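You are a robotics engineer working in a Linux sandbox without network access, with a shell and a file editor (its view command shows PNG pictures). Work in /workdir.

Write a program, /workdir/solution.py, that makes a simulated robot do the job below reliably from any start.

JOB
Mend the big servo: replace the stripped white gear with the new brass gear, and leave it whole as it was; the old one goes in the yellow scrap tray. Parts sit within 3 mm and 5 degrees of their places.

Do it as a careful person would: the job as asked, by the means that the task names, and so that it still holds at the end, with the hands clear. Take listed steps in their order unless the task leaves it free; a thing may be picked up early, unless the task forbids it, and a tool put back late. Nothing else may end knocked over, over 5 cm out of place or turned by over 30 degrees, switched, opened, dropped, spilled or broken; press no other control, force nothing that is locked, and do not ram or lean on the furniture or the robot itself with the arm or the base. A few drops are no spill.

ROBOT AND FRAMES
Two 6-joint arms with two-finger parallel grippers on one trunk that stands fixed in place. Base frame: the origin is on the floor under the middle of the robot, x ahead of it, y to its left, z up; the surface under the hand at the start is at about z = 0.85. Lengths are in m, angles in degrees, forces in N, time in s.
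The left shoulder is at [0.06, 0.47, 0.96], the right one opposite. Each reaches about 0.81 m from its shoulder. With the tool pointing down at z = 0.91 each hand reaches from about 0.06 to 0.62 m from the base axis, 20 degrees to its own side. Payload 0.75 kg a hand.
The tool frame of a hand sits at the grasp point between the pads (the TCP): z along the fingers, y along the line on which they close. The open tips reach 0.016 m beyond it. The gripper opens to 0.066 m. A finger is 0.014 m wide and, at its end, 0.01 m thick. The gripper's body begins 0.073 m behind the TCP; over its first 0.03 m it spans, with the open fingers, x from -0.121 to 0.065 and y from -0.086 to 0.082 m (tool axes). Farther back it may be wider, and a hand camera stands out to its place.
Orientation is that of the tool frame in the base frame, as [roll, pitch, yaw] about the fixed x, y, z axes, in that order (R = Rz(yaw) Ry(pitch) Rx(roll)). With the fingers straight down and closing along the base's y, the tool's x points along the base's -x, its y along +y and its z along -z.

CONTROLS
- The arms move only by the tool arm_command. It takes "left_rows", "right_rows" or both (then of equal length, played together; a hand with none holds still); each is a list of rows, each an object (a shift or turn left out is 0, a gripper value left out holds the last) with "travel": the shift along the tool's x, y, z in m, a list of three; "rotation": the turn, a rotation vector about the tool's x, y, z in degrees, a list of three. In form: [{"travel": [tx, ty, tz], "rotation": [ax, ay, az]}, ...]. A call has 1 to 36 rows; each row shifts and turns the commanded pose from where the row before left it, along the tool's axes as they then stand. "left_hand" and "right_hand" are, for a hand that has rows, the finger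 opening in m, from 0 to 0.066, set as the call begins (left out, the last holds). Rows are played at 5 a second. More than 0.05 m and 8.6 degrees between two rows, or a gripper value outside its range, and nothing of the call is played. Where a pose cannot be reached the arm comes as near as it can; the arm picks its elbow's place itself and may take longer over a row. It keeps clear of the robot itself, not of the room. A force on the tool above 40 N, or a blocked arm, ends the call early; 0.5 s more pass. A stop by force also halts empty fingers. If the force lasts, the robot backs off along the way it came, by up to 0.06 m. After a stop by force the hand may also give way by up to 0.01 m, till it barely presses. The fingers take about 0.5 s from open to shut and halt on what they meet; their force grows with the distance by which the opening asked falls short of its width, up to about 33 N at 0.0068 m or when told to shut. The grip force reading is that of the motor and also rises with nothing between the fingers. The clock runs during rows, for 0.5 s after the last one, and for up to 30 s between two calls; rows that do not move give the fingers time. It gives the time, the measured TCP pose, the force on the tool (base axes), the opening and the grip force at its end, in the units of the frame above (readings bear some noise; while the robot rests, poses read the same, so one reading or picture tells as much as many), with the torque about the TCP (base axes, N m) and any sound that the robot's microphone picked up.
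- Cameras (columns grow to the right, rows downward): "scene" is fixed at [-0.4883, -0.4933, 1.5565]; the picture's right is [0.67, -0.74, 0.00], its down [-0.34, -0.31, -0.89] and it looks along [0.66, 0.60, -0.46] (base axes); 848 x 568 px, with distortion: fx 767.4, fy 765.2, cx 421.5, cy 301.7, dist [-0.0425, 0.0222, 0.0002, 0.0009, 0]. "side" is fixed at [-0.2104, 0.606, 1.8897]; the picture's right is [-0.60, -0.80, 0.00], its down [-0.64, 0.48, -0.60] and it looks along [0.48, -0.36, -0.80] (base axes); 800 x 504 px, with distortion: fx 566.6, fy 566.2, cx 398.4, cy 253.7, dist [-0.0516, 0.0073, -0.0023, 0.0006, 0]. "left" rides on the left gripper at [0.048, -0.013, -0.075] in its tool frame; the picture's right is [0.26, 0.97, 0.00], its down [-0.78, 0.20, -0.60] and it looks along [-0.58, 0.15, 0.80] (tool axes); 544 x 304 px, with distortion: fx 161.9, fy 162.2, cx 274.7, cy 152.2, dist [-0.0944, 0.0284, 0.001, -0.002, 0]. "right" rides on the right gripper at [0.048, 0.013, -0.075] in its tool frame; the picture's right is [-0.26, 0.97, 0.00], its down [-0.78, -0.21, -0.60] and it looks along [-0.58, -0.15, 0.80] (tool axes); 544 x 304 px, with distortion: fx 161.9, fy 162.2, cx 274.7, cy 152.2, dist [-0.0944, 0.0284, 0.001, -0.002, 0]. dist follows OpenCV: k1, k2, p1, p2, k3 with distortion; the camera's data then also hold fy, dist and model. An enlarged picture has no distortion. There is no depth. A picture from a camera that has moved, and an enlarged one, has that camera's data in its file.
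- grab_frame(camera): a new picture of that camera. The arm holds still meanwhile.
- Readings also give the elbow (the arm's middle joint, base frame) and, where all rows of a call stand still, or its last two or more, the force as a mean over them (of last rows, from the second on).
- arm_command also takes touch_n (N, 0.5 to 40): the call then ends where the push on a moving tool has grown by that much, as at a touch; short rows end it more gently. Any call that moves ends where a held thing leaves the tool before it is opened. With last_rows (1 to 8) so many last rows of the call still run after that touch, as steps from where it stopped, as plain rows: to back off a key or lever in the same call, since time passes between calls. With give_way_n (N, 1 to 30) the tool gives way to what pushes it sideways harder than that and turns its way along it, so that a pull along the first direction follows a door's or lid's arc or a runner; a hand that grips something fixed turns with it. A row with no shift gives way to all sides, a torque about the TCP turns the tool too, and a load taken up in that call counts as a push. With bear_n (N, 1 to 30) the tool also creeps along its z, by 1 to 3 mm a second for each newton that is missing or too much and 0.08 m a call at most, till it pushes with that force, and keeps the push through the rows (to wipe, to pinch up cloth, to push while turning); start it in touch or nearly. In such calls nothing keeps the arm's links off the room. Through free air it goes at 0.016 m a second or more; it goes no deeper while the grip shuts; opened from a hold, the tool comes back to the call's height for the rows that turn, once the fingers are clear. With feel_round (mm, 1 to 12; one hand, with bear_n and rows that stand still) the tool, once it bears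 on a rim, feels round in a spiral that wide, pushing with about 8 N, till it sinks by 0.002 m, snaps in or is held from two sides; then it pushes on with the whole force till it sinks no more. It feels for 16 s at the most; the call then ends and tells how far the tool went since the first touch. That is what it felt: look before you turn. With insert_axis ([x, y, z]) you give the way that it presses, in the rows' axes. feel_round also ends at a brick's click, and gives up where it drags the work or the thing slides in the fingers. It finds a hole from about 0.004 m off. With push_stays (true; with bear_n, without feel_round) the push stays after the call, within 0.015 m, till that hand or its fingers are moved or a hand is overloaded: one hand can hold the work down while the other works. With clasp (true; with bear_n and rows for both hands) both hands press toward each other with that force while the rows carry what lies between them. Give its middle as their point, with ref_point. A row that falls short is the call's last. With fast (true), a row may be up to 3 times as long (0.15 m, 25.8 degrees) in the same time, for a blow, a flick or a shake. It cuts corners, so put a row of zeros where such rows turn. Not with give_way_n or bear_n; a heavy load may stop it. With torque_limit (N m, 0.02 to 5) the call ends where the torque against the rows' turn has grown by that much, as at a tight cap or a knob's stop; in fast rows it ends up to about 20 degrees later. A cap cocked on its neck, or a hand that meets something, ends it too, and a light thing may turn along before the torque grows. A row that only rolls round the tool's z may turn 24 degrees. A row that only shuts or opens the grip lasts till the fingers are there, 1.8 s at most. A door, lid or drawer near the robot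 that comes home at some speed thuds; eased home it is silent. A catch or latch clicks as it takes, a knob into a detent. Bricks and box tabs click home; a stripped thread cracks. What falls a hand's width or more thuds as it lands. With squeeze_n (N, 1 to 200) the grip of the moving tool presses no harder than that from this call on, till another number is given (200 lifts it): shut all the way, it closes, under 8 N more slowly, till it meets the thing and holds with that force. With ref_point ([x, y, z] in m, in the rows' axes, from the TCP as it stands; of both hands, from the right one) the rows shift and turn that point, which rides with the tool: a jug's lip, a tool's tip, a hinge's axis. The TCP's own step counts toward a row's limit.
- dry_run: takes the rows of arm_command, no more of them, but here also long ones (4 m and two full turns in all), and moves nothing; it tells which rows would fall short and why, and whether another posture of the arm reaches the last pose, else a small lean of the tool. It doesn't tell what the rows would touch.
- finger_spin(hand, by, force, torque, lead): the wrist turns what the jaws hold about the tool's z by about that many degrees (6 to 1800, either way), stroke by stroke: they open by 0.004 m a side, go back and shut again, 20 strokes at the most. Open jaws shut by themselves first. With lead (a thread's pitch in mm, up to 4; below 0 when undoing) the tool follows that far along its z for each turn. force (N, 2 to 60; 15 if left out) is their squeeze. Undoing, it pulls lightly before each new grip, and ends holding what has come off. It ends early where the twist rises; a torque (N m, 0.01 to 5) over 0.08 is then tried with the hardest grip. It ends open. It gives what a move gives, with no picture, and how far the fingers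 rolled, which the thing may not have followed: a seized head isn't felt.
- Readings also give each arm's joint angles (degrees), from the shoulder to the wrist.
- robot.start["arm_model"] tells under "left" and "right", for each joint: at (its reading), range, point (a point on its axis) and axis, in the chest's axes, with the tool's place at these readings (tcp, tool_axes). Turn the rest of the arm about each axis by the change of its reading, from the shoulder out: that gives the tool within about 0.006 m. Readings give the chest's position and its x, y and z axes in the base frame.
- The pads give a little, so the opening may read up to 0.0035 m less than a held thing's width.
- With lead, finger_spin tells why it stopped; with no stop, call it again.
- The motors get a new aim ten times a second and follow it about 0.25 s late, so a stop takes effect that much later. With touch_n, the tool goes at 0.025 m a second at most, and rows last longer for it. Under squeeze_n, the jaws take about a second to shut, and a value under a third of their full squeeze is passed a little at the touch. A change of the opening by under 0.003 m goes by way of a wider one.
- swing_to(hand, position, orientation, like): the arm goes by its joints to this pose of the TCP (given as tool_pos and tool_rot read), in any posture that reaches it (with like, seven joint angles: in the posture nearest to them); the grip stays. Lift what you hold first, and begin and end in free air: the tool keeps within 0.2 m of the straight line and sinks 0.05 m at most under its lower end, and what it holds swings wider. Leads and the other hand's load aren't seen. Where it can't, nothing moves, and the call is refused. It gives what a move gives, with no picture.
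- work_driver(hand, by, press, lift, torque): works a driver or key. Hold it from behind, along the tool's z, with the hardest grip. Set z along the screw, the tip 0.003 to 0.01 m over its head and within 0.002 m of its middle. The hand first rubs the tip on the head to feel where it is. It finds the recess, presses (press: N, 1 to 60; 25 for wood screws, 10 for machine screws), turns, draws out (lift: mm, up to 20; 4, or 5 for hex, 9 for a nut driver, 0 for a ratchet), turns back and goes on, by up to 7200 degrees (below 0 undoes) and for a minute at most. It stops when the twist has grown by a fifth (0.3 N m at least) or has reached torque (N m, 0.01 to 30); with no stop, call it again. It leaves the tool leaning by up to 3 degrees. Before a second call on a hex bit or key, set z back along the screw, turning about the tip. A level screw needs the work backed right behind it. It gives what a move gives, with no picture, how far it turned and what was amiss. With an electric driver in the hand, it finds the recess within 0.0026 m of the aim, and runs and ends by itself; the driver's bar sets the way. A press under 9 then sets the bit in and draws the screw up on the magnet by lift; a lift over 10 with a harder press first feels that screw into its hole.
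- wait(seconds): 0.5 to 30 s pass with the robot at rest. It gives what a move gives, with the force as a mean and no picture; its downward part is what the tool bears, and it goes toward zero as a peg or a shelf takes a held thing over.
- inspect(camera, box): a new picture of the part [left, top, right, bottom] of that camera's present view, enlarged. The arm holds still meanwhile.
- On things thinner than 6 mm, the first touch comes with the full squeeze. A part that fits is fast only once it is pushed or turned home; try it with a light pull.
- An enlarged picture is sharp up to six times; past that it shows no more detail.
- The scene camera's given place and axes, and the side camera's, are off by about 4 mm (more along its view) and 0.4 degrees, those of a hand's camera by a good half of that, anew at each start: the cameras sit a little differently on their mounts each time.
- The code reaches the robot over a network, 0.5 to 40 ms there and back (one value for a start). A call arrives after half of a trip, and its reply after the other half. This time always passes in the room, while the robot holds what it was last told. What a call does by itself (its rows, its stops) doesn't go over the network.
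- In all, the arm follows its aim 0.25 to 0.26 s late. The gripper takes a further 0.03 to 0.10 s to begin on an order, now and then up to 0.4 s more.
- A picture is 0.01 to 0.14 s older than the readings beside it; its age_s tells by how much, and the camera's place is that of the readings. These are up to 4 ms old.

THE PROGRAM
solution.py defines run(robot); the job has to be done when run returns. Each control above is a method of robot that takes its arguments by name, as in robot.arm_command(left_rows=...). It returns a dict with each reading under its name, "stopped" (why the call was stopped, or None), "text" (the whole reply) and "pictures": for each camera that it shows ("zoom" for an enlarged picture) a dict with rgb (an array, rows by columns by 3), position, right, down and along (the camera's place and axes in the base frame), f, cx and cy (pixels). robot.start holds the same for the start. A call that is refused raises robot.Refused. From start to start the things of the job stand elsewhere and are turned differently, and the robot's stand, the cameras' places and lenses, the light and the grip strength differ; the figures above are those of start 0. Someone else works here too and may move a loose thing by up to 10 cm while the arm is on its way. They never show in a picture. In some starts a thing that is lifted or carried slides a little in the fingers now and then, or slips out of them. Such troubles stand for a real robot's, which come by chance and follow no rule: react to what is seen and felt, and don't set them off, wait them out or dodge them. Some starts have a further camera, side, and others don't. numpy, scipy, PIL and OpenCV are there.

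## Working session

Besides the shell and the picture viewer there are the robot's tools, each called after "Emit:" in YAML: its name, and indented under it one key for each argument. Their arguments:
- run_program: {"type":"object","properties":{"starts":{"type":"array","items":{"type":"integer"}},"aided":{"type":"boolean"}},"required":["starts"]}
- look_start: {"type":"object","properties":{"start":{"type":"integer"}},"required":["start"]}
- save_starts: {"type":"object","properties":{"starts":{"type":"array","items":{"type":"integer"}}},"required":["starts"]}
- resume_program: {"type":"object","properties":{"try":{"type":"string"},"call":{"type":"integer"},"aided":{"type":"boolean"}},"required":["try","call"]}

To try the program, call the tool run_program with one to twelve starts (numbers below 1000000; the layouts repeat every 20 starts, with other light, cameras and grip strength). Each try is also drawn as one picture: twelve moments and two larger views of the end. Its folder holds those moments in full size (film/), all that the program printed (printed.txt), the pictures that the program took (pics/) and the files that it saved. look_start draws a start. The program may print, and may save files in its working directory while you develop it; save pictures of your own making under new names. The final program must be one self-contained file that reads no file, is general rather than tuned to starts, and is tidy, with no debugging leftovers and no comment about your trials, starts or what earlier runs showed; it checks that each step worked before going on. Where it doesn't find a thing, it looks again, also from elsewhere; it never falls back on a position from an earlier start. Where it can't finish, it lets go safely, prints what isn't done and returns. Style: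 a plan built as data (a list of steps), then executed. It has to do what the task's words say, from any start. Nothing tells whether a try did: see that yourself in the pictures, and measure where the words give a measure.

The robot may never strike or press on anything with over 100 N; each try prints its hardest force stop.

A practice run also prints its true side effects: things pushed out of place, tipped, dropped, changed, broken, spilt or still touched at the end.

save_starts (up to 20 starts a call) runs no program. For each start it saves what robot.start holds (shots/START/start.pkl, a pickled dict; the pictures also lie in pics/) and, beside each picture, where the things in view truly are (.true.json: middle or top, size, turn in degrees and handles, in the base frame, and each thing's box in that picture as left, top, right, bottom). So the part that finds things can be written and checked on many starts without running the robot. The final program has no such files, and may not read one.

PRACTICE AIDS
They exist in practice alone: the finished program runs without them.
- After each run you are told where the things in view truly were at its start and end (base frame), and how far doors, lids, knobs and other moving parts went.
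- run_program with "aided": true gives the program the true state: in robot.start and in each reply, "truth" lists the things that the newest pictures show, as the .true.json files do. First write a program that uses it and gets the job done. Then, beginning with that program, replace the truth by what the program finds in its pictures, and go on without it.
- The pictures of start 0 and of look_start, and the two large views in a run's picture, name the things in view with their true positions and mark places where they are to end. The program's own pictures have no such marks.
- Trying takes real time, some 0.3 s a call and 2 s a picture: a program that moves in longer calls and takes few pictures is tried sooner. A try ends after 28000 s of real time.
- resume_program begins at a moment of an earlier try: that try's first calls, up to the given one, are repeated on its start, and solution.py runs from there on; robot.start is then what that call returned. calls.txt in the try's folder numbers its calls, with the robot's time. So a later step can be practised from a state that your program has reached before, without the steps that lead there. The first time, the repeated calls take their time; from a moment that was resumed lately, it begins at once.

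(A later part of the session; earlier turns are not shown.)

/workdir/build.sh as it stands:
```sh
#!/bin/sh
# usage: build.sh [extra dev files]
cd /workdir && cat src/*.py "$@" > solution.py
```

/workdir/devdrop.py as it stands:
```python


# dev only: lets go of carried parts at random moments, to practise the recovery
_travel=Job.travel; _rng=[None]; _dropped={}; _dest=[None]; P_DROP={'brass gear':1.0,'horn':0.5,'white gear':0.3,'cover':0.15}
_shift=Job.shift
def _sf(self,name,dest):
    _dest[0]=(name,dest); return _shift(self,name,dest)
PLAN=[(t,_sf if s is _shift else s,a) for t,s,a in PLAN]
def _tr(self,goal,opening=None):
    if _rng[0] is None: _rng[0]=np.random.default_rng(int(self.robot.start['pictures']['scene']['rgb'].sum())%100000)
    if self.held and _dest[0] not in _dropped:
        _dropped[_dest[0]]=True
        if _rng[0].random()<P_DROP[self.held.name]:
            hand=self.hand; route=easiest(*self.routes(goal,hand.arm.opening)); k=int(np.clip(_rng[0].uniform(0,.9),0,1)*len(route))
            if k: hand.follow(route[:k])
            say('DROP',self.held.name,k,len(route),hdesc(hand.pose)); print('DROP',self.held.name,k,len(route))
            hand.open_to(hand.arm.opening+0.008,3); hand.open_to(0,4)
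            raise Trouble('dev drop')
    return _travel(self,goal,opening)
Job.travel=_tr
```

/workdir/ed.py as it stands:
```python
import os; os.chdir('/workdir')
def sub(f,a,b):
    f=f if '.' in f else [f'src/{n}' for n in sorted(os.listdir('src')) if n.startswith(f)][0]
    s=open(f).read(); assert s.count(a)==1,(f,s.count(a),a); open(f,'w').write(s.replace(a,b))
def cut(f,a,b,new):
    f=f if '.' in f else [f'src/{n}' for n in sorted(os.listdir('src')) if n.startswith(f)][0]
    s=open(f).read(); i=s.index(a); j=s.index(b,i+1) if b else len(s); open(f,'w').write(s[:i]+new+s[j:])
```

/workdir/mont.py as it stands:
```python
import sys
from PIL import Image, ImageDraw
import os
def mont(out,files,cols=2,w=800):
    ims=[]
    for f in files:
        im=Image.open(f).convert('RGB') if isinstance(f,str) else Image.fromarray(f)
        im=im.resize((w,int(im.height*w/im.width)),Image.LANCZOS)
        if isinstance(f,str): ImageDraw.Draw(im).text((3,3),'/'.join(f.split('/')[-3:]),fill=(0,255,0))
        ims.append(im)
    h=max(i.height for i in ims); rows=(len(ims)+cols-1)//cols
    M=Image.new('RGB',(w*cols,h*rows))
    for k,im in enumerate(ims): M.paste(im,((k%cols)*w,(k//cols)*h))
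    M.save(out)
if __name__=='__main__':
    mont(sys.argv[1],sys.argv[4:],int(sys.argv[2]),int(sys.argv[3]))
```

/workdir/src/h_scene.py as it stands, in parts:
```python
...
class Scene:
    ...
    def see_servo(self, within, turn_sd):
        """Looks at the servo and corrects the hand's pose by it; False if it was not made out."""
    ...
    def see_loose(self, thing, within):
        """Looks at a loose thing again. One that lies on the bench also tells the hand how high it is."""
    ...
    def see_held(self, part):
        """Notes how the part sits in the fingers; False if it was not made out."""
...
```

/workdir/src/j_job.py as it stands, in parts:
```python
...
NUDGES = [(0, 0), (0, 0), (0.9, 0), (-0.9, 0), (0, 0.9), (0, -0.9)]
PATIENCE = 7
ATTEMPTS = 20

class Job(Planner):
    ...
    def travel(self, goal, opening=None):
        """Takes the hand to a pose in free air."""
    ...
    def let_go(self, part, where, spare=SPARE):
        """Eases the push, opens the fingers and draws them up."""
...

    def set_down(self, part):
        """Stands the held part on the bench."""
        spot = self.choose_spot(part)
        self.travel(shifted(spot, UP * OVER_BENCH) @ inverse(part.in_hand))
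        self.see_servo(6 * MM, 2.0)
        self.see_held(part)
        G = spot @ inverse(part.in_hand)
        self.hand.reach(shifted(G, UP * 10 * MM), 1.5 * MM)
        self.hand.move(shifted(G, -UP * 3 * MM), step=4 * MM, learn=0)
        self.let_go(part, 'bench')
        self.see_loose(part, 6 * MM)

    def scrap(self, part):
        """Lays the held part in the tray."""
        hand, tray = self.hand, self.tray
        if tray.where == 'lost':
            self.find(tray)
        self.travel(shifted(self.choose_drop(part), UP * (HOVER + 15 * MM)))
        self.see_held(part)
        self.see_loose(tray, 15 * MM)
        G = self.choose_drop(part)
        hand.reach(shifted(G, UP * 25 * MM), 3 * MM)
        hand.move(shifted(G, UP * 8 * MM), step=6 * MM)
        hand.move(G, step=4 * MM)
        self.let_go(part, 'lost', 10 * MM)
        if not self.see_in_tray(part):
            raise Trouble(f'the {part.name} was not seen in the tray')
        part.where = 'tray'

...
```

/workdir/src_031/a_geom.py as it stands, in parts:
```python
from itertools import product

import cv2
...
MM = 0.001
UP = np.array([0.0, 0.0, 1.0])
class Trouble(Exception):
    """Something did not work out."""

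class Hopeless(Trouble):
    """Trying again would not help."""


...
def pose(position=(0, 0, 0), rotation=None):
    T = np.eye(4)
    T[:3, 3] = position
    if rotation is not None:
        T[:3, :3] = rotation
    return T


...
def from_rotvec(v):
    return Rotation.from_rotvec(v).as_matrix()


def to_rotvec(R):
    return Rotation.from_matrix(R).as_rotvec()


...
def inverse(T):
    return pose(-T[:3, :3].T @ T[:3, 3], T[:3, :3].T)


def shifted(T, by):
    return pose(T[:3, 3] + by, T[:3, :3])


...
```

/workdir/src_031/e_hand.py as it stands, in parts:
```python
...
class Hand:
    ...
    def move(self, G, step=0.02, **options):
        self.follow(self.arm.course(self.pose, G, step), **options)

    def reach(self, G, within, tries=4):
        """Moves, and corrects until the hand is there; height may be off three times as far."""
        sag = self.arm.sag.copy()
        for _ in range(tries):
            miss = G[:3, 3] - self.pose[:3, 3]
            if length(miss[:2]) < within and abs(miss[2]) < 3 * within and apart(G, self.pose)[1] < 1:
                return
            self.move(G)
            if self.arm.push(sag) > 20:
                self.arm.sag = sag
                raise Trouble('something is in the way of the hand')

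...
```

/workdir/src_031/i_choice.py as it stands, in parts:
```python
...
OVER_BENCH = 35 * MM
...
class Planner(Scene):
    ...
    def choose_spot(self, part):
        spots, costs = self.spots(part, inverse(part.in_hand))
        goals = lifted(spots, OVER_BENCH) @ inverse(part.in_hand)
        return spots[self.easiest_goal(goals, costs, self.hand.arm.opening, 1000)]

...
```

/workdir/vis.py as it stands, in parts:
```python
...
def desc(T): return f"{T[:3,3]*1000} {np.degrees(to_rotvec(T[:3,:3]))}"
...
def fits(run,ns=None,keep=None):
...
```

View /workdir/v/a.png

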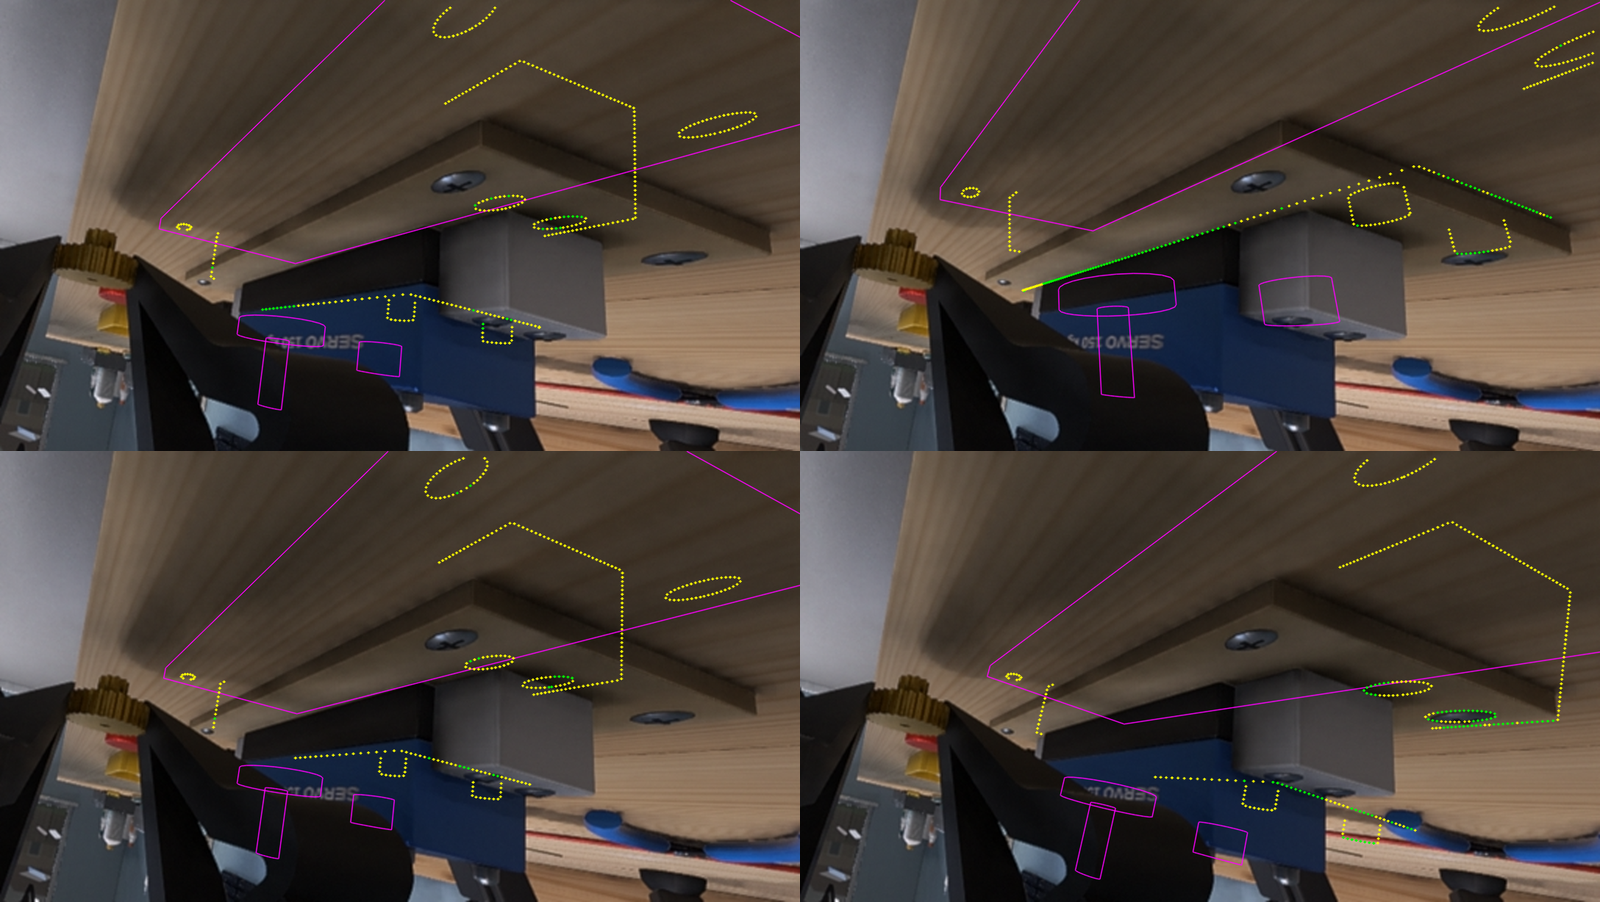

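```bash
cd /workdir && cat > t.py <<'E'
from vis import *
d=fits('032_start171',[93])[93]; v=d['view']; k=v.size[0]/800
P=np.array([(-42,62,-50),(-42,62,-44),(42,62,-50),(42,62,-44),(-42,-62,-50),(-32.3,52.3,-44),(32.3,52.3,-44),(19,38,0),(-32.3,-52.3,-44)],float)*MM
U=np.array([(483,121),(483,143),(772,232),(770,252),(187,273),(459,181),(675,258),(535,417),(204,283)],float)*k
K=np.array([[v.f,0,v.centre[0]],[0,v.f,v.centre[1]],[0,0,1]])
B=inverse(d['place'])@d['prior']
ok,r,t=cv2.solvePnP(P,U,K,None,to_rotvec(B[:3,:3]).reshape(3,1).copy(),B[:3,3].reshape(3,1).copy(),True)
C=inverse(pose(t.ravel(),from_rotvec(r.ravel()))); print('true cam',desc(C)); print('believed',desc(inverse(B)))
print(np.abs(cv2.projectPoints(P,r,t,K,None)[0][:,0]-U).max())
print('rot err',np.degrees(to_rotvec(C[:3,:3]@inverse(B)[:3,:3].T)))
E
python3 t.py; n=$(grep -n "#79 servo" runs/032_start171/log.txt | cut -d: -f1); sed -n "$((n-6)),+32p" runs/032_start171/log.txt | sed -e 's/  */ /g' | cut -c1-170
```

```text
true cam [-113.98  101.72   10.56] [97.91 17.11 -3.05]
believed [-91.13  88.88  22.10] [94.90 16.06 -1.62]
9.209555138502651
rot err [ 2.92  1.73 -0.51]
 > choose_grip brass gear t=249
 easiest 156 #40/80
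 = [ 0.0 -3.8 8.8] [ 97.5 97.5 -45.5]
 > travel [-74.3 12.8 5.1] h89 l40 0.0415 t=249
 easiest 11 #0/24
 ~ miss [ 1.0 -0.2 3.1] dz9 sag [-0.0 -0.8 0.4 0.2 0.1 -0.6] w [ 1.0 1.0 -1.0 -1.0 1.0 -1.0] F [-9.5, 16.8, -1.1]
 #79 servo 0.93 n159 h0 d [-5.3 11.4 -8.9] [ 1.7 0.9 0.2] 
 #80 brass 0.77 n142 h0 d [ 0.2 1.3 -0.1] [-0.3 0.1 0.2] at [-74.4 21.6 -34.7] [89.9 -4.5 3.3]
 #81 brass 0.82 n155 h0 d [ 0.2 7.1 1.0] [ 0.5 -0.6 -2.5] at [-75.4 20.5 -29.0] [90.7 -6.1 3.7]
 > choose_grip brass gear t=254
 easiest 157 #30/80
 = [ 0.0 -3.8 8.8] [ 97.5 97.5 -45.5]
 ~ miss [ 0.4 -0.6 2.4] dz-36 sag [ 0.0 -0.7 0.5 0.1 -0.0 -0.4] w [-1.0 1.0 -1.0 1.0 1.0 -1.0] F [-11.5, 15.6, 0.7]
 #82 brass 0.85 n221 h0 d [ 0.9 -5.3 0.6] [-1.5 0.6 -0.7] at [-75.1 20.0 -41.3] [89.4 4.5 -5.6]
 ~ miss [ 0.9 -0.5 0.8] dz-23 sag [ 0.0 -0.6 0.6 0.2 0.0 -0.4] w [-1.0 1.0 1.0 1.0 -1.0 1.0] F [3.5, -6.4, 8.1]
 ~ miss [ 0.8 -0.6 0.7] dz-1 sag [ 0.0 -0.6 0.7 0.3 0.0 -0.5] w [-1.0 1.0 1.0 1.0 -1.0 1.0] F [1.9, -3.9, 8.5]
 ~ miss [ 0.7 -0.5 0.7] dz-1 sag [ 0.0 -0.6 0.8 0.3 0.0 -0.7] w [-1.0 1.0 1.0 1.0 -1.0 -0.8] F [1.6, -3.9, 8.2]
 ~ miss [ 0.7 -0.5 0.7] dz-1 sag [ 0.0 -0.5 0.8 0.4 0.1 -0.9] w [-1.0 1.0 1.0 1.0 -1.0 -1.0] F [3.6, -5.2, 8.7]
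 ~ miss [ 0.7 -0.4 0.7] dz-1 sag [-0.0 -0.5 0.9 0.5 0.1 -0.9] w [-1.0 1.0 1.0 1.0 -1.0 -1.0] F [5.9, -8.5, 8.7]
 ~ miss [ 0.7 -0.4 0.6] dz-1 sag [-0.1 -0.5 1.0 0.7 0.1 -1.0] w [-1.0 1.0 1.0 1.0 -1.0 -1.0] F [2.4, -5.5, 9.5]
 #83 brass 0.79 n244 h2 d [ 0.1 0.6 -0.1] [ 0.0 0.3 -0.5] at [-75.0 20.1 -35.6] [89.4 5.1 -5.7]
 #84 brass 0.79 n244 h2 d [ 0.1 0.6 -0.1] [ 0.0 0.3 -4.4] at [-75.0 20.1 -35.6] [89.4 5.0 -5.7]
 #85 brass 0.78 n239 h2 d [ 0.0 0.6 -0.1] [ 0.0 0.4 3.4] at [-75.0 20.1 -35.6] [89.4 5.2 -5.8]
 ~ miss [ 0.1 -0.4 0.8] dz-1 sag [-0.0 -0.3 0.9 0.5 0.2 -0.7] w [-1.0 1.0 -1.0 1.0 1.0 -1.0] F [-8.3, 11.3, 4.3]
 #86 brass 0.60 n123 h-1 d [ 0.2 -0.8 0.0] [-0.6 0.5 0.2] at [-74.9 20.1 -37.0] [88.9 5.4 -5.1]
 #87 brass 0.73 n158 h0 d [ 1.1 1.3 0.5] [-0.1 -0.2 0.3] at [-73.8 19.6 -34.9] [89.4 1.6 -2.5]
 #88 brass 0.76 n159 h0 d [ 1.0 1.4 0.5] [-0.0 -0.3 -3.4] at [-73.7 19.6 -35.0] [ 89.0 10.7 -11.8]
 @held brass gear w25.3 grip [-2.1 0.1 0.7] [ -3.7 -29.8 -5.6] off [-73.7 18.5 -35.3] [ 89.0 10.7 -11.8] F [-10.0, 12.6, 4.4]
 > lift brass gear t=268
 ~ miss [ -2.5 2.3 -10.4] dz34 sag [ 0.1 -1.2 0.7 0.3 0.1 -0.5] w [-1.0 -1.0 -1.0 -1.0 1.0 -1.0] F [1.4, -1.5, -8.7]
 #89 brass 0.81 n172 h0 d [ 0.4 0.7 -1.0] [ 0.5 0.4 -0.5] at [-76.0 23.1 -10.5] [ 90.5 12.8 -13.0]
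 #90 brass 0.63 n136 h-1 d [ 1.7 0.2 -1.0] [ 0.9 1.2 1.4] at [-74.8 23.2 -11.2] [91.4 8.7 -7.8]
 #91 brass 0.62 n147 h0 d [-0.8 1.0 -0.7] [ 1.6 -0.1 -2.3] at [-76.9 22.9 -9.9] [ 91.0 16.9 -18.1]
```

```bash
cd /workdir && for r in 165 173 175 189 193 172; do echo == $r; grep -B3 -A3 "> travel" runs/032_start$r/log.txt | grep -B2 -A2 -E "easiest [1-9][0-9][0-9] #[0-9]+/(6|12|24)$" | grep -v "^--" | sed -e 's/  */ /g' | cut -c1-130; done
```

```text
== 165
 = [-0.0 -1.7 7.3] [116.4 116.4 -20.5]
 > travel [-78.3 67.5 3.3] h-44 l21 0.0415 t=179
 easiest 405 #21/24
 ~ miss [ 1.1 -0.8 3.8] dz7 sag [ 0.1 -0.3 -0.2 -0.4 0.4 0.3] w [-1.0 1.0 1.0 1.0 -1.0 -1.0] F [1.7, -0.2, 5.4]
 #61 servo 0.84 n208 h0 d [ 6.0 6.3 2.1] [ 0.5 -0.5 0.6] 
 > put_on brass gear t=209
 > travel [-0.4 2.8 55.8] h88 l-20 t=209
 easiest 212 #7/12
 ~ miss [-1.4 -0.0 1.0] dz70 sag [ 0.1 -0.2 -0.3 -0.3 0.4 0.2] w [ 1.0 1.0 -1.0 -1.0 1.0 1.0] F [-16.1, 6.6, -4.0]
 #67 servo 0.97 n301 h0 d [-3.7 -4.4 3.7] [ 0.2 1.1 -0.7] 
== 173
 > take horn t=69
 > travel [ 0.0 -19.9 78.6] h-90 l10 0.0465 t=69
 easiest 294 #5/6
 ~ miss [ 0.5 0.0 -0.2] dz-66 sag [ 0.0 -0.1 -0.2 -0.2 0.1 -0.0] w [-1.0 1.0 -1.0 1.0 1.0 -1.0] F [-20.5, 19.7, -8.6]
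 #20 servo 0.96 n478 h0 d [-1.8 1.4 -3.6] [ 0.7 1.2 -0.4] 
== 175
 = [ 85.0 40.1 -49.9] [ 0.5 -0.3 120.1]
 > travel [84.7 40.0 -7.2] h30 l10 t=48
 easiest 119 #9/24
 ~ miss [-0.3 -2.1 10.1] dz-61 sag [ 0.1 -0.7 0.3 -0.2 -0.3 0.1] w [-1.0 1.0 1.0 -1.0 -1.0 1.0] F [4.0, -4.3, 6.8]
 #17 servo 0.72 n187 h0 d [ 0.3 2.0 -0.4] [-0.0 0.5 0.2] 
 > take cover t=80
 > travel [ -0.0 -11.9 57.1] h-90 l10 0.0534 t=80
 easiest 100 #10/12
 ~ miss [-1.2 1.7 7.6] dz63 sag [ 0.1 -0.3 -0.2 -0.2 -0.2 0.1] w [-1.0 1.0 -1.0 1.0 1.0 -1.0] F [-16.9, 15.5, -6.5]
 #20 servo 0.89 n425 h0 d [ 0.7 -2.1 -0.6] [ 0.2 -0.5 -0.3] 
 > put_on horn t=361
 > travel [ 0.3 -18.9 53.9] h-79 l10 t=361
 easiest 212 #10/12
 ~ miss [-2.0 0.2 6.9] dz72 sag [ 0.3 -0.2 -0.3 -0.2 -0.2 0.1] w [-1.0 1.0 -1.0 1.0 1.0 -1.0] F [-15.9, 15.9, -6.4]
 #113 servo 0.87 n253 h0 d [ 0.7 -0.8 -0.9] [-0.1 -0.4 -0.1] 
== 189
 > take horn t=29
 > travel [ 0.0 -19.9 78.6] h-90 l10 0.0465 t=29
 easiest 443 #3/6
 ~ miss [ 0.1 -0.4 4.4] dz-59 sag [ 0.1 -0.8 0.8 -0.2 -0.6 0.1] w [-1.0 1.0 -1.0 1.0 1.0 -1.0] F [-20.4, 18.9, -8.2]
 #13 servo 0.96 n485 h0 d [-1.9 5.4 -1.1] [ 0.6 0.2 0.5] 
 = [ -17.9 -233.8 -15.2] h123 l-50
 > travel [ -17.9 -233.8 44.8] h123 l-50 t=139
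 easiest 369 #3/12
 ~ miss [-0.5 0.1 9.6] dz-16 sag [ 0.2 -0.7 0.4 -0.4 -0.6 0.5] w [ 1.0 1.0 -1.0 -1.0 1.0 1.0] F [-14.4, 26.8, -3.3]
 TRUE plywood sheet [ 358.0 -374.0 -49.0] yaw -74.0 tilt 0
 > put_on cover t=261
 > travel [ 0.1 12.5 60.7] h-90 l11 t=261
 easiest 130 #4/12
 ~ miss [ 0.6 -0.4 4.0] dz71 sag [ 0.3 -0.6 0.6 -0.2 -0.6 0.5] w [-1.0 1.0 -1.0 1.0 1.0 -1.0] F [-17.6, 14.4, -6.4]
 #82 servo 0.97 n156 h0 d [-0.2 2.1 -1.0] [ 0.8 -0.3 0.3] 
 easiest 2 #40/88
 > travel [-84.6 11.7 142.7] h-180 l-10 t=373
 easiest 127 #2/6
 ~ miss [ 1.3 -0.4 -6.1] dz80 sag [ 0.2 -0.6 0.3 -0.1 -0.3 0.4] w [ 1.0 -1.0 1.0 -1.0 -1.0 -1.0] F [13.9, -19.3, 6.7]
== 193
 > take horn t=24
 > travel [ 0.0 -19.9 78.6] h-90 l10 0.0465 t=24
 easiest 507 #5/6
 ~ miss [ 1.6 0.7 0.0] dz-66 sag [-0.3 -1.2 0.1 1.1 -0.4 -0.1] w [-1.0 1.0 -1.0 1.0 1.0 -1.0] F [-20.7, 20.5, -8.3]
 #11 servo 0.96 n489 h0 d [ 0.2 7.2 -3.4] [ 0.9 0.7 0.1] 
== 172
 > put_on cover t=243
 > travel [-0.1 13.9 57.2] h-90 l10 t=243
 easiest 117 #6/12
 ~ miss [ 0.3 0.1 1.4] dz69 sag [ 0.1 -1.6 1.0 0.0 -0.5 -0.0] w [-1.0 -1.0 1.0 1.0 -1.0 -1.0] F [14.1, -13.8, 2.3]
 #74 servo 0.96 n174 h0 d [-2.4 -6.9 -1.3] [-2.5 -0.9 0.8] 
```

```bash
cd /workdir && for r in runs/029_* runs/030_* runs/028_* runs/031_* runs/032_*; do grep -A6 -E "> travel .* l(-[345][0-9]|[345][0-9]) " $r/log.txt | grep -E "> travel|servo 0" | grep -A2 -E "> travel .* l(-[345][0-9]|[345][0-9]) " | grep -v "^--" | sed -e 's/  */ /g' | cut -c1-90 | awk -v r=${r#runs/} '/travel/{t=$0; next} {print r, t, "|", $0}' | grep -v " -2[0-9][0-9]\." | grep -v -E " (9[0-9]|1[0-9][0-9])\.[0-9]\] h" | head -8; done | cut -c1-190
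```

```text
029_start140  > travel [ -9.6 -179.2 5.7] h84 l-40 0.0415 t=809 |  #636 servo 0.00 n0 h0 d [ 0.0 0.0 0.0] [ 0.0 0.0 0.0] 
029_start140  > travel [ -9.6 -179.2 5.7] h84 l-40 0.0415 t=809 |  #637 servo 0.00 n0 h0 d [ 0.0 0.0 0.0] [ 0.0 0.0 0.0] 
029_start140  > travel [ -8.9 -179.0 5.7] h84 l-39 0.0415 t=1543 |  #1310 servo 0.00 n0 h0 d [ 0.0 0.0 0.0] [ 0.0 0.0 0.0] 
029_start140  > travel [ -8.9 -179.0 5.7] h84 l-39 0.0415 t=1543 |  #1311 servo 0.00 n0 h0 d [ 0.0 0.0 0.0] [ 0.0 0.0 0.0] 
029_start141  > travel [27.1 -7.7 74.5] h180 l-53 0.0534 t=78 |  #147 servo 0.94 n84 h0 d [-0.2 4.9 -8.6] [ 0.1 -0.8 1.1] 
029_start141  > travel [ 23.6 6.8 43.4] h89 l32 0.0534 t=212 |  #269 servo 0.96 n240 h0 d [ 0.6 0.0 0.3] [-0.1 0.1 -0.2] 
029_start141  > travel [ 29.1 192.4 2.0] h-100 l-53 0.0534 t=427 |  #407 servo 0.00 n0 h0 d [ 0.0 0.0 0.0] [ 0.0 0.0 0.0] 
029_start141  > travel [ 29.1 192.4 2.0] h-100 l-53 0.0534 t=427 |  #408 servo 0.00 n0 h0 d [ 0.0 0.0 0.0] [ 0.0 0.0 0.0] 
029_start141  > travel [-101.2 132.7 14.7] h-29 l-42 0.0534 t=531 |  #635 servo 0.00 n0 h0 d [ 0.0 0.0 0.0] [ 0.0 0.0 0.0] 
029_start141  > travel [-101.2 132.7 14.7] h-29 l-42 0.0534 t=531 |  #636 servo 0.00 n0 h0 d [ 0.0 0.0 0.0] [ 0.0 0.0 0.0] 
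029_start141  > travel [-37.6 109.8 18.1] h152 l42 0.0534 t=563 |  #694 servo 0.72 n168 h0 d [ 6.7 -0.8 10.3] [-0.2 0.9 0.2] 
029_start141  > travel [-37.6 109.8 18.1] h152 l42 0.0534 t=563 |  #695 servo 0.72 n168 h0 d [ 6.7 -0.8 10.3] [-0.2 0.9 0.2] 
029_start144  > travel [47.7 -0.4 5.7] h9 l-50 0.0415 t=199 |  #113 servo 0.64 n112 h0 d [-8.9 2.0 5.6] [-0.8 0.9 1.4] 
029_start144  > travel [47.7 -0.4 5.7] h9 l-50 0.0415 t=199 |  #114 servo 0.63 n111 h0 d [-9.0 2.1 5.6] [-1.0 1.1 1.6] 
029_start144  > travel [48.4 -0.1 5.8] h10 l-51 0.0415 t=301 |  #248 servo 0.39 n66 h0 d [-2.9 3.5 8.2] [ 1.0 -0.7 -3.6] 
029_start144  > travel [48.4 -0.1 5.8] h10 l-51 0.0415 t=301 |  #249 servo 0.58 n101 h0 d [-3.9 -6.6 8.4] [ 0.2 0.3 2.2] 
029_start144  > travel [48.5 -0.3 5.8] h9 l-51 0.0415 t=376 |  #340 servo 0.37 n64 h0 d [-3.4 4.2 8.0] [ 0.9 -0.8 -3.5] 
029_start144  > travel [48.5 -0.3 5.8] h9 l-51 0.0415 t=376 |  #341 servo 0.55 n88 h0 d [-1.4 -5.5 10.1] [ 0.1 4.9 2.7] 
029_start144  > travel [48.6 -0.1 5.8] h9 l-51 0.0415 t=452 |  #432 servo 0.60 n107 h0 d [-0.5 -5.8 9.5] [ 0.6 2.1 -2.0] 
029_start144  > travel [48.6 -0.1 5.8] h9 l-51 0.0415 t=452 |  #433 servo 0.58 n102 h0 d [-3.9 -6.0 8.6] [ 0.0 1.2 2.4] 
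030_start146  > travel [ 78.4 102.4 2.8] h-111 l-31 0.0415 t=128 |  #42 servo 0.00 n0 h0 d [ 0.0 0.0 0.0] [ 0.0 0.0 0.0] 
030_start146  > travel [ 78.4 102.4 2.8] h-111 l-31 0.0415 t=128 |  #43 servo 0.00 n0 h0 d [ 0.0 0.0 0.0] [ 0.0 0.0 0.0] 
030_start146  > travel [ 35.7 49.1 6.2] h-164 l40 0.0415 t=168 |  #50 servo 0.89 n259 h0 d [ 1.5 0.5 -9.0] [-1.1 -0.3 1.1] 
030_start146  > travel [-74.9 0.8 -4.4] h-90 l-48 None t=191 |  #67 servo 0.42 n55 h0 d [-3.5 1.7 0.1] [ 0.1 0.7 -0.3] 
030_start146  > travel [-74.9 0.8 -4.4] h-90 l-48 None t=191 |  #68 servo 0.70 n164 h0 d [ -5.9 -52.2 0.2] [-0.6 2.3 -2.3] 
030_start146  > travel [-79.1 -2.3 5.7] h89 l-50 0.0415 t=232 |  #71 servo 0.71 n175 h0 d [-6.5 -5.0 -6.4] [ 0.5 -1.0 -2.0] 
030_start146  > travel [-79.1 -2.3 5.7] h89 l-50 0.0415 t=232 |  #72 servo 0.71 n175 h0 d [-6.5 -5.0 -6.4] [ 0.5 -1.0 -2.0] 
030_start146  > travel [-72.8 0.3 -6.6] h0 l38 None t=270 |  #92 servo 0.40 n114 h0 d [12.0 -4.3 -1.9] [-0.2 -5.8 -1.2] 
030_start147  > travel [-0.2 3.2 56.4] h90 l-40 None t=348 |  #109 servo 0.95 n240 h0 d [ 0.6 -5.0 4.6] [-1.0 1.9 -1.4] 
030_start148  > travel [ 268.4 70.1 72.0] h120 l-40 0.066 t=156 |  #94 servo 0.00 n0 h0 d [ 0.0 0.0 0.0] [ 0.0 0.0 0.0] 
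030_start148  > travel [ 268.4 70.1 72.0] h120 l-40 0.066 t=156 |  #95 servo 0.00 n0 h0 d [ 0.0 0.0 0.0] [ 0.0 0.0 0.0] 
030_start148  > travel [ 172.5 27.9 72.0] h-180 l-40 0.066 t=185 |  #123 servo 0.00 n0 h0 d [ 0.0 0.0 0.0] [ 0.0 0.0 0.0] 
030_start148  > travel [ 172.5 27.9 72.0] h-180 l-40 0.066 t=185 |  #124 servo 0.00 n0 h0 d [ 0.0 0.0 0.0] [ 0.0 0.0 0.0] 
030_start148  > travel [125.6 -93.6 72.0] h165 l-40 0.066 t=242 |  #156 servo 0.00 n0 h0 d [ 0.0 0.0 0.0] [ 0.0 0.0 0.0] 
030_start148  > travel [125.6 -93.6 72.0] h165 l-40 0.066 t=242 |  #157 servo 0.00 n0 h0 d [ 0.0 0.0 0.0] [ 0.0 0.0 0.0] 
030_start150  > travel [ -79.8 -100.2 -6.5] h180 l-48 None t=221 |  #127 servo 0.87 n48 h0 d [-1.7 3.6 1.0] [ 0.8 -0.1 0.2] 
030_start150  > travel [ -79.8 -100.2 -6.5] h180 l-48 None t=221 |  #128 servo 0.89 n49 h0 d [-1.7 3.6 1.1] [ 0.8 -0.1 0.2] 
030_start150  > travel [-75.6 -20.5 0.6] h150 l-46 0.0465 t=383 |  #200 servo 0.93 n209 h0 d [ 2.2 4.1 -0.0] [ 2.1 -1.1 0.5] 
030_start150  > travel [-73.9 -19.4 0.7] h177 l-48 0.0465 t=392 |  #205 servo 0.80 n182 h0 d [-0.8 1.1 -1.2] [ 0.3 1.4 0.7] 
030_start150  > travel [-85.2 -11.0 -1.9] h90 l38 None t=405 |  #215 servo 0.97 n328 h0 d [-0.8 -4.8 -2.4] [-1.6 1.4 -1.0] 
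030_start150  > travel [-83.1 -15.1 7.8] h90 l-49 0.0465 t=428 |  #218 servo 0.77 n248 h0 d [ 5.3 1.1 8.2] [-0.5 -3.0 0.3] 
030_start150  > travel [-83.1 -15.1 7.8] h90 l-49 0.0465 t=428 |  #219 servo 0.78 n250 h0 d [ 5.3 1.1 8.2] [-0.5 -3.0 0.3] 
030_start150  > travel [-70.8 -9.9 -7.8] h0 l38 None t=458 |  #238 servo 0.81 n356 h0 d [-0.8 1.0 -1.6] [ 1.4 -1.8 0.5] 
028_start102  > travel [-58.7 113.7 4.5] h8 l40 0.0415 t=161 |  #90 servo 0.37 n103 h0 d [ 7.3 -12.2 -8.5] [-2.5 1.1 -0.2] 
028_start102  > travel [-58.7 113.7 4.5] h8 l40 0.0415 t=161 |  #91 servo 0.79 n250 h0 d [ 11.6 -11.3 11.9] [-0.3 -2.0 1.2] 
028_start109  > travel [ -32.8 -121.9 2.7] h131 l-30 0.0415 t=142 |  #53 servo 0.88 n304 h0 d [ 0.8 -1.8 -4.0] [-1.5 -1.0 -1.1] 
028_start109  > travel [-0.4 3.9 54.6] h90 l-30 t=162 |  #69 servo 0.97 n234 h0 d [ 0.7 2.7 -3.1] [ 1.7 1.7 1.3] 
028_start133  > travel [ -22.3 -133.5 2.7] h115 l-30 0.0415 t=149 |  #51 servo 0.82 n146 h0 d [-3.1 -0.3 -1.4] [-1.6 -0.3 0.3] 
028_start133  > travel [-0.3 3.6 55.9] h91 l-30 t=187 |  #67 servo 0.94 n219 h0 d [-1.3 1.4 -3.9] [ 1.9 1.8 -0.2] 
031_start162  > travel [-59.3 112.6 4.0] h0 l30 0.0415 t=145 |  #45 servo 0.37 n103 h0 d [ 3.2 3.4 -3.8] [-0.5 0.0 1.0] 
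031_start162  > travel [-59.3 112.6 4.0] h0 l30 0.0415 t=145 |  #46 servo 0.89 n280 h0 d [10.3 -3.3 6.7] [ 0.3 -1.3 1.3] 
031_start164  > travel [ 99.7 -115.9 2.7] h152 l-30 0.0415 t=155 |  #67 servo 0.00 n0 h0 d [ 0.0 0.0 0.0] [ 0.0 0.0 0.0] 
031_start164  > travel [ 99.7 -115.9 2.7] h152 l-30 0.0415 t=155 |  #68 servo 0.00 n0 h0 d [ 0.0 0.0 0.0] [ 0.0 0.0 0.0] 
031_start164  > travel [-0.3 3.3 56.4] h90 l-30 t=184 |  #74 servo 0.97 n255 h0 d [ 1.4 0.1 3.4] [-0.2 0.3 -0.1] 
031_start166  > travel [ 77.8 103.0 2.8] h-87 l-31 0.0415 t=137 |  #48 servo 0.72 n310 h0 d [ 8.6 -4.4 5.7] [-0.2 0.0 0.1] 
031_start166  > travel [ 77.8 103.0 2.8] h-87 l-31 0.0415 t=137 |  #49 servo 0.72 n310 h0 d [ 8.6 -4.4 5.7] [-0.2 0.0 0.1] 
031_start166  > travel [-0.4 3.0 57.1] h90 l-30 t=186 |  #55 servo 0.99 n246 h0 d [-0.7 0.6 -8.3] [-0.1 0.2 0.3] 
032_start171  > travel [-74.3 12.8 5.1] h89 l40 0.0415 t=249 |  #79 servo 0.93 n159 h0 d [-5.3 11.4 -8.9] [ 1.7 0.9 0.2] 
032_start171  > travel [-75.4 -13.6 -7.4] h90 l-48 t=271 |  #93 servo 0.27 n77 h0 d [19.0 -9.5 -5.8] [-1.8 -2.1 1.2] 
032_start171  > travel [-75.4 -13.6 -7.4] h90 l-48 t=271 |  #94 servo 0.26 n81 h0 d [24.3 -7.3 -6.7] [ 1.1 -5.6 8.8] 
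032_start171  > travel [-75.3 -14.0 -7.8] h90 l-48 t=300 |  #100 servo 0.25 n67 h0 d [16.6 -8.1 -5.1] [-1.7 -2.6 0.1] 
032_start171  > travel [-75.3 -14.0 -7.8] h90 l-48 t=300 |  #101 servo 0.27 n63 h0 d [-27.2 7.7 8.2] [-5.7 0.6 -9.9] 
032_start171  > travel [-75.3 -13.7 -7.8] h90 l-48 t=324 |  #104 servo 0.23 n63 h0 d [17.6 -8.7 -5.1] [-1.8 -2.7 0.9] 
032_start171  > travel [-75.3 -13.7 -7.8] h90 l-48 t=324 |  #105 servo 0.25 n72 h0 d [21.5 -7.2 -5.7] [ 0.1 -5.2 6.6] 
032_start171  > travel [-75.3 -14.0 -8.0] h90 l-48 t=348 |  #108 servo 0.26 n69 h0 d [17.0 -8.5 -5.2] [-2.0 -2.6 0.4] 
032_start173  > travel [ -21.6 -133.7 2.7] h127 l-30 0.0415 t=196 |  #48 servo 0.88 n240 h0 d [-1.4 -3.6 0.8] [-1.2 -1.4 0.1] 
032_start173  > travel [-0.2 4.0 56.9] h90 l-30 t=213 |  #54 servo 0.98 n238 h0 d [-3.3 3.9 -8.2] [ 1.2 2.6 -0.1] 
032_start189  > travel [ -33.1 -121.4 2.7] h131 l-30 0.0415 t=164 |  #43 servo 0.92 n312 h0 d [ 1.2 -1.9 -3.8] [-1.3 -1.0 -0.9] 
032_start189  > travel [-0.3 4.2 53.5] h90 l-30 t=184 |  #51 servo 0.98 n239 h0 d [-0.6 3.6 -3.9] [ 1.4 1.6 1.2] 
032_start193  > travel [ -21.3 -134.2 2.7] h127 l-30 0.0415 t=160 |  #39 servo 0.91 n210 h0 d [ 0.9 -4.9 -0.6] [-1.4 -1.7 -0.1] 
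```

```bash
cd /workdir && cat > t.py <<'E'
from ed import *
cut('j_','    def set_down(','    def scrap(','''    def set_down(self, part):
        """Stands the held part on the bench. If the hand's camera will be low, it looks at the servo from higher up."""
        hand, spot = self.hand, self.choose_spot(part)
        hover = shifted(spot, UP * OVER_BENCH) @ inverse(part.in_hand)
        lacking = self.servo[2, 3] + EYE_LEVEL - (hover @ inverse(hand.pose) @ hand.eye)[2, 3]
        if lacking > 10 * MM:
            self.travel(shifted(hover, UP * lacking))
            self.see_servo(15 * MM, 3.0)
        self.travel(hover)
        self.see_servo(6 * MM, 2.0)
        self.see_held(part)
        G = spot @ inverse(part.in_hand)
        with suppress(Blocked):
            hand.reach(shifted(G, UP * 10 * MM), 1.5 * MM)
            hand.move(shifted(G, -UP * 3 * MM), step=4 * MM, learn=0)
        self.let_go(part, 'bench')
        self.see_loose(part, 6 * MM)

''')
sub('j_','PATIENCE = 7\n','EYE_LEVEL = 80 * MM\nPATIENCE = 7\n')
sub('a_','from itertools import product\n','from contextlib import suppress\nfrom itertools import product\n')
sub('a_','class Hopeless(Trouble):','''class Blocked(Trouble):
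    """The hand has met something."""


class Hopeless(Trouble):''')
sub('e_',"raise Trouble('something is in the way of the hand')","raise Blocked('something is in the way of the hand')")
s=open('devdrop.py').read().replace("P_DROP={'brass gear':1.0,'horn':0.5,'white gear':0.3,'cover':0.15}","P_DROP={'brass gear':1.0,'horn':0.08,'white gear':0.08,'cover':0.05}")
open('devdrop.py','w').write(s)
E
python3 t.py && ./build.sh devtools.py devdrop.py && python3 -c "import solution"
```

```text
(no output)
```

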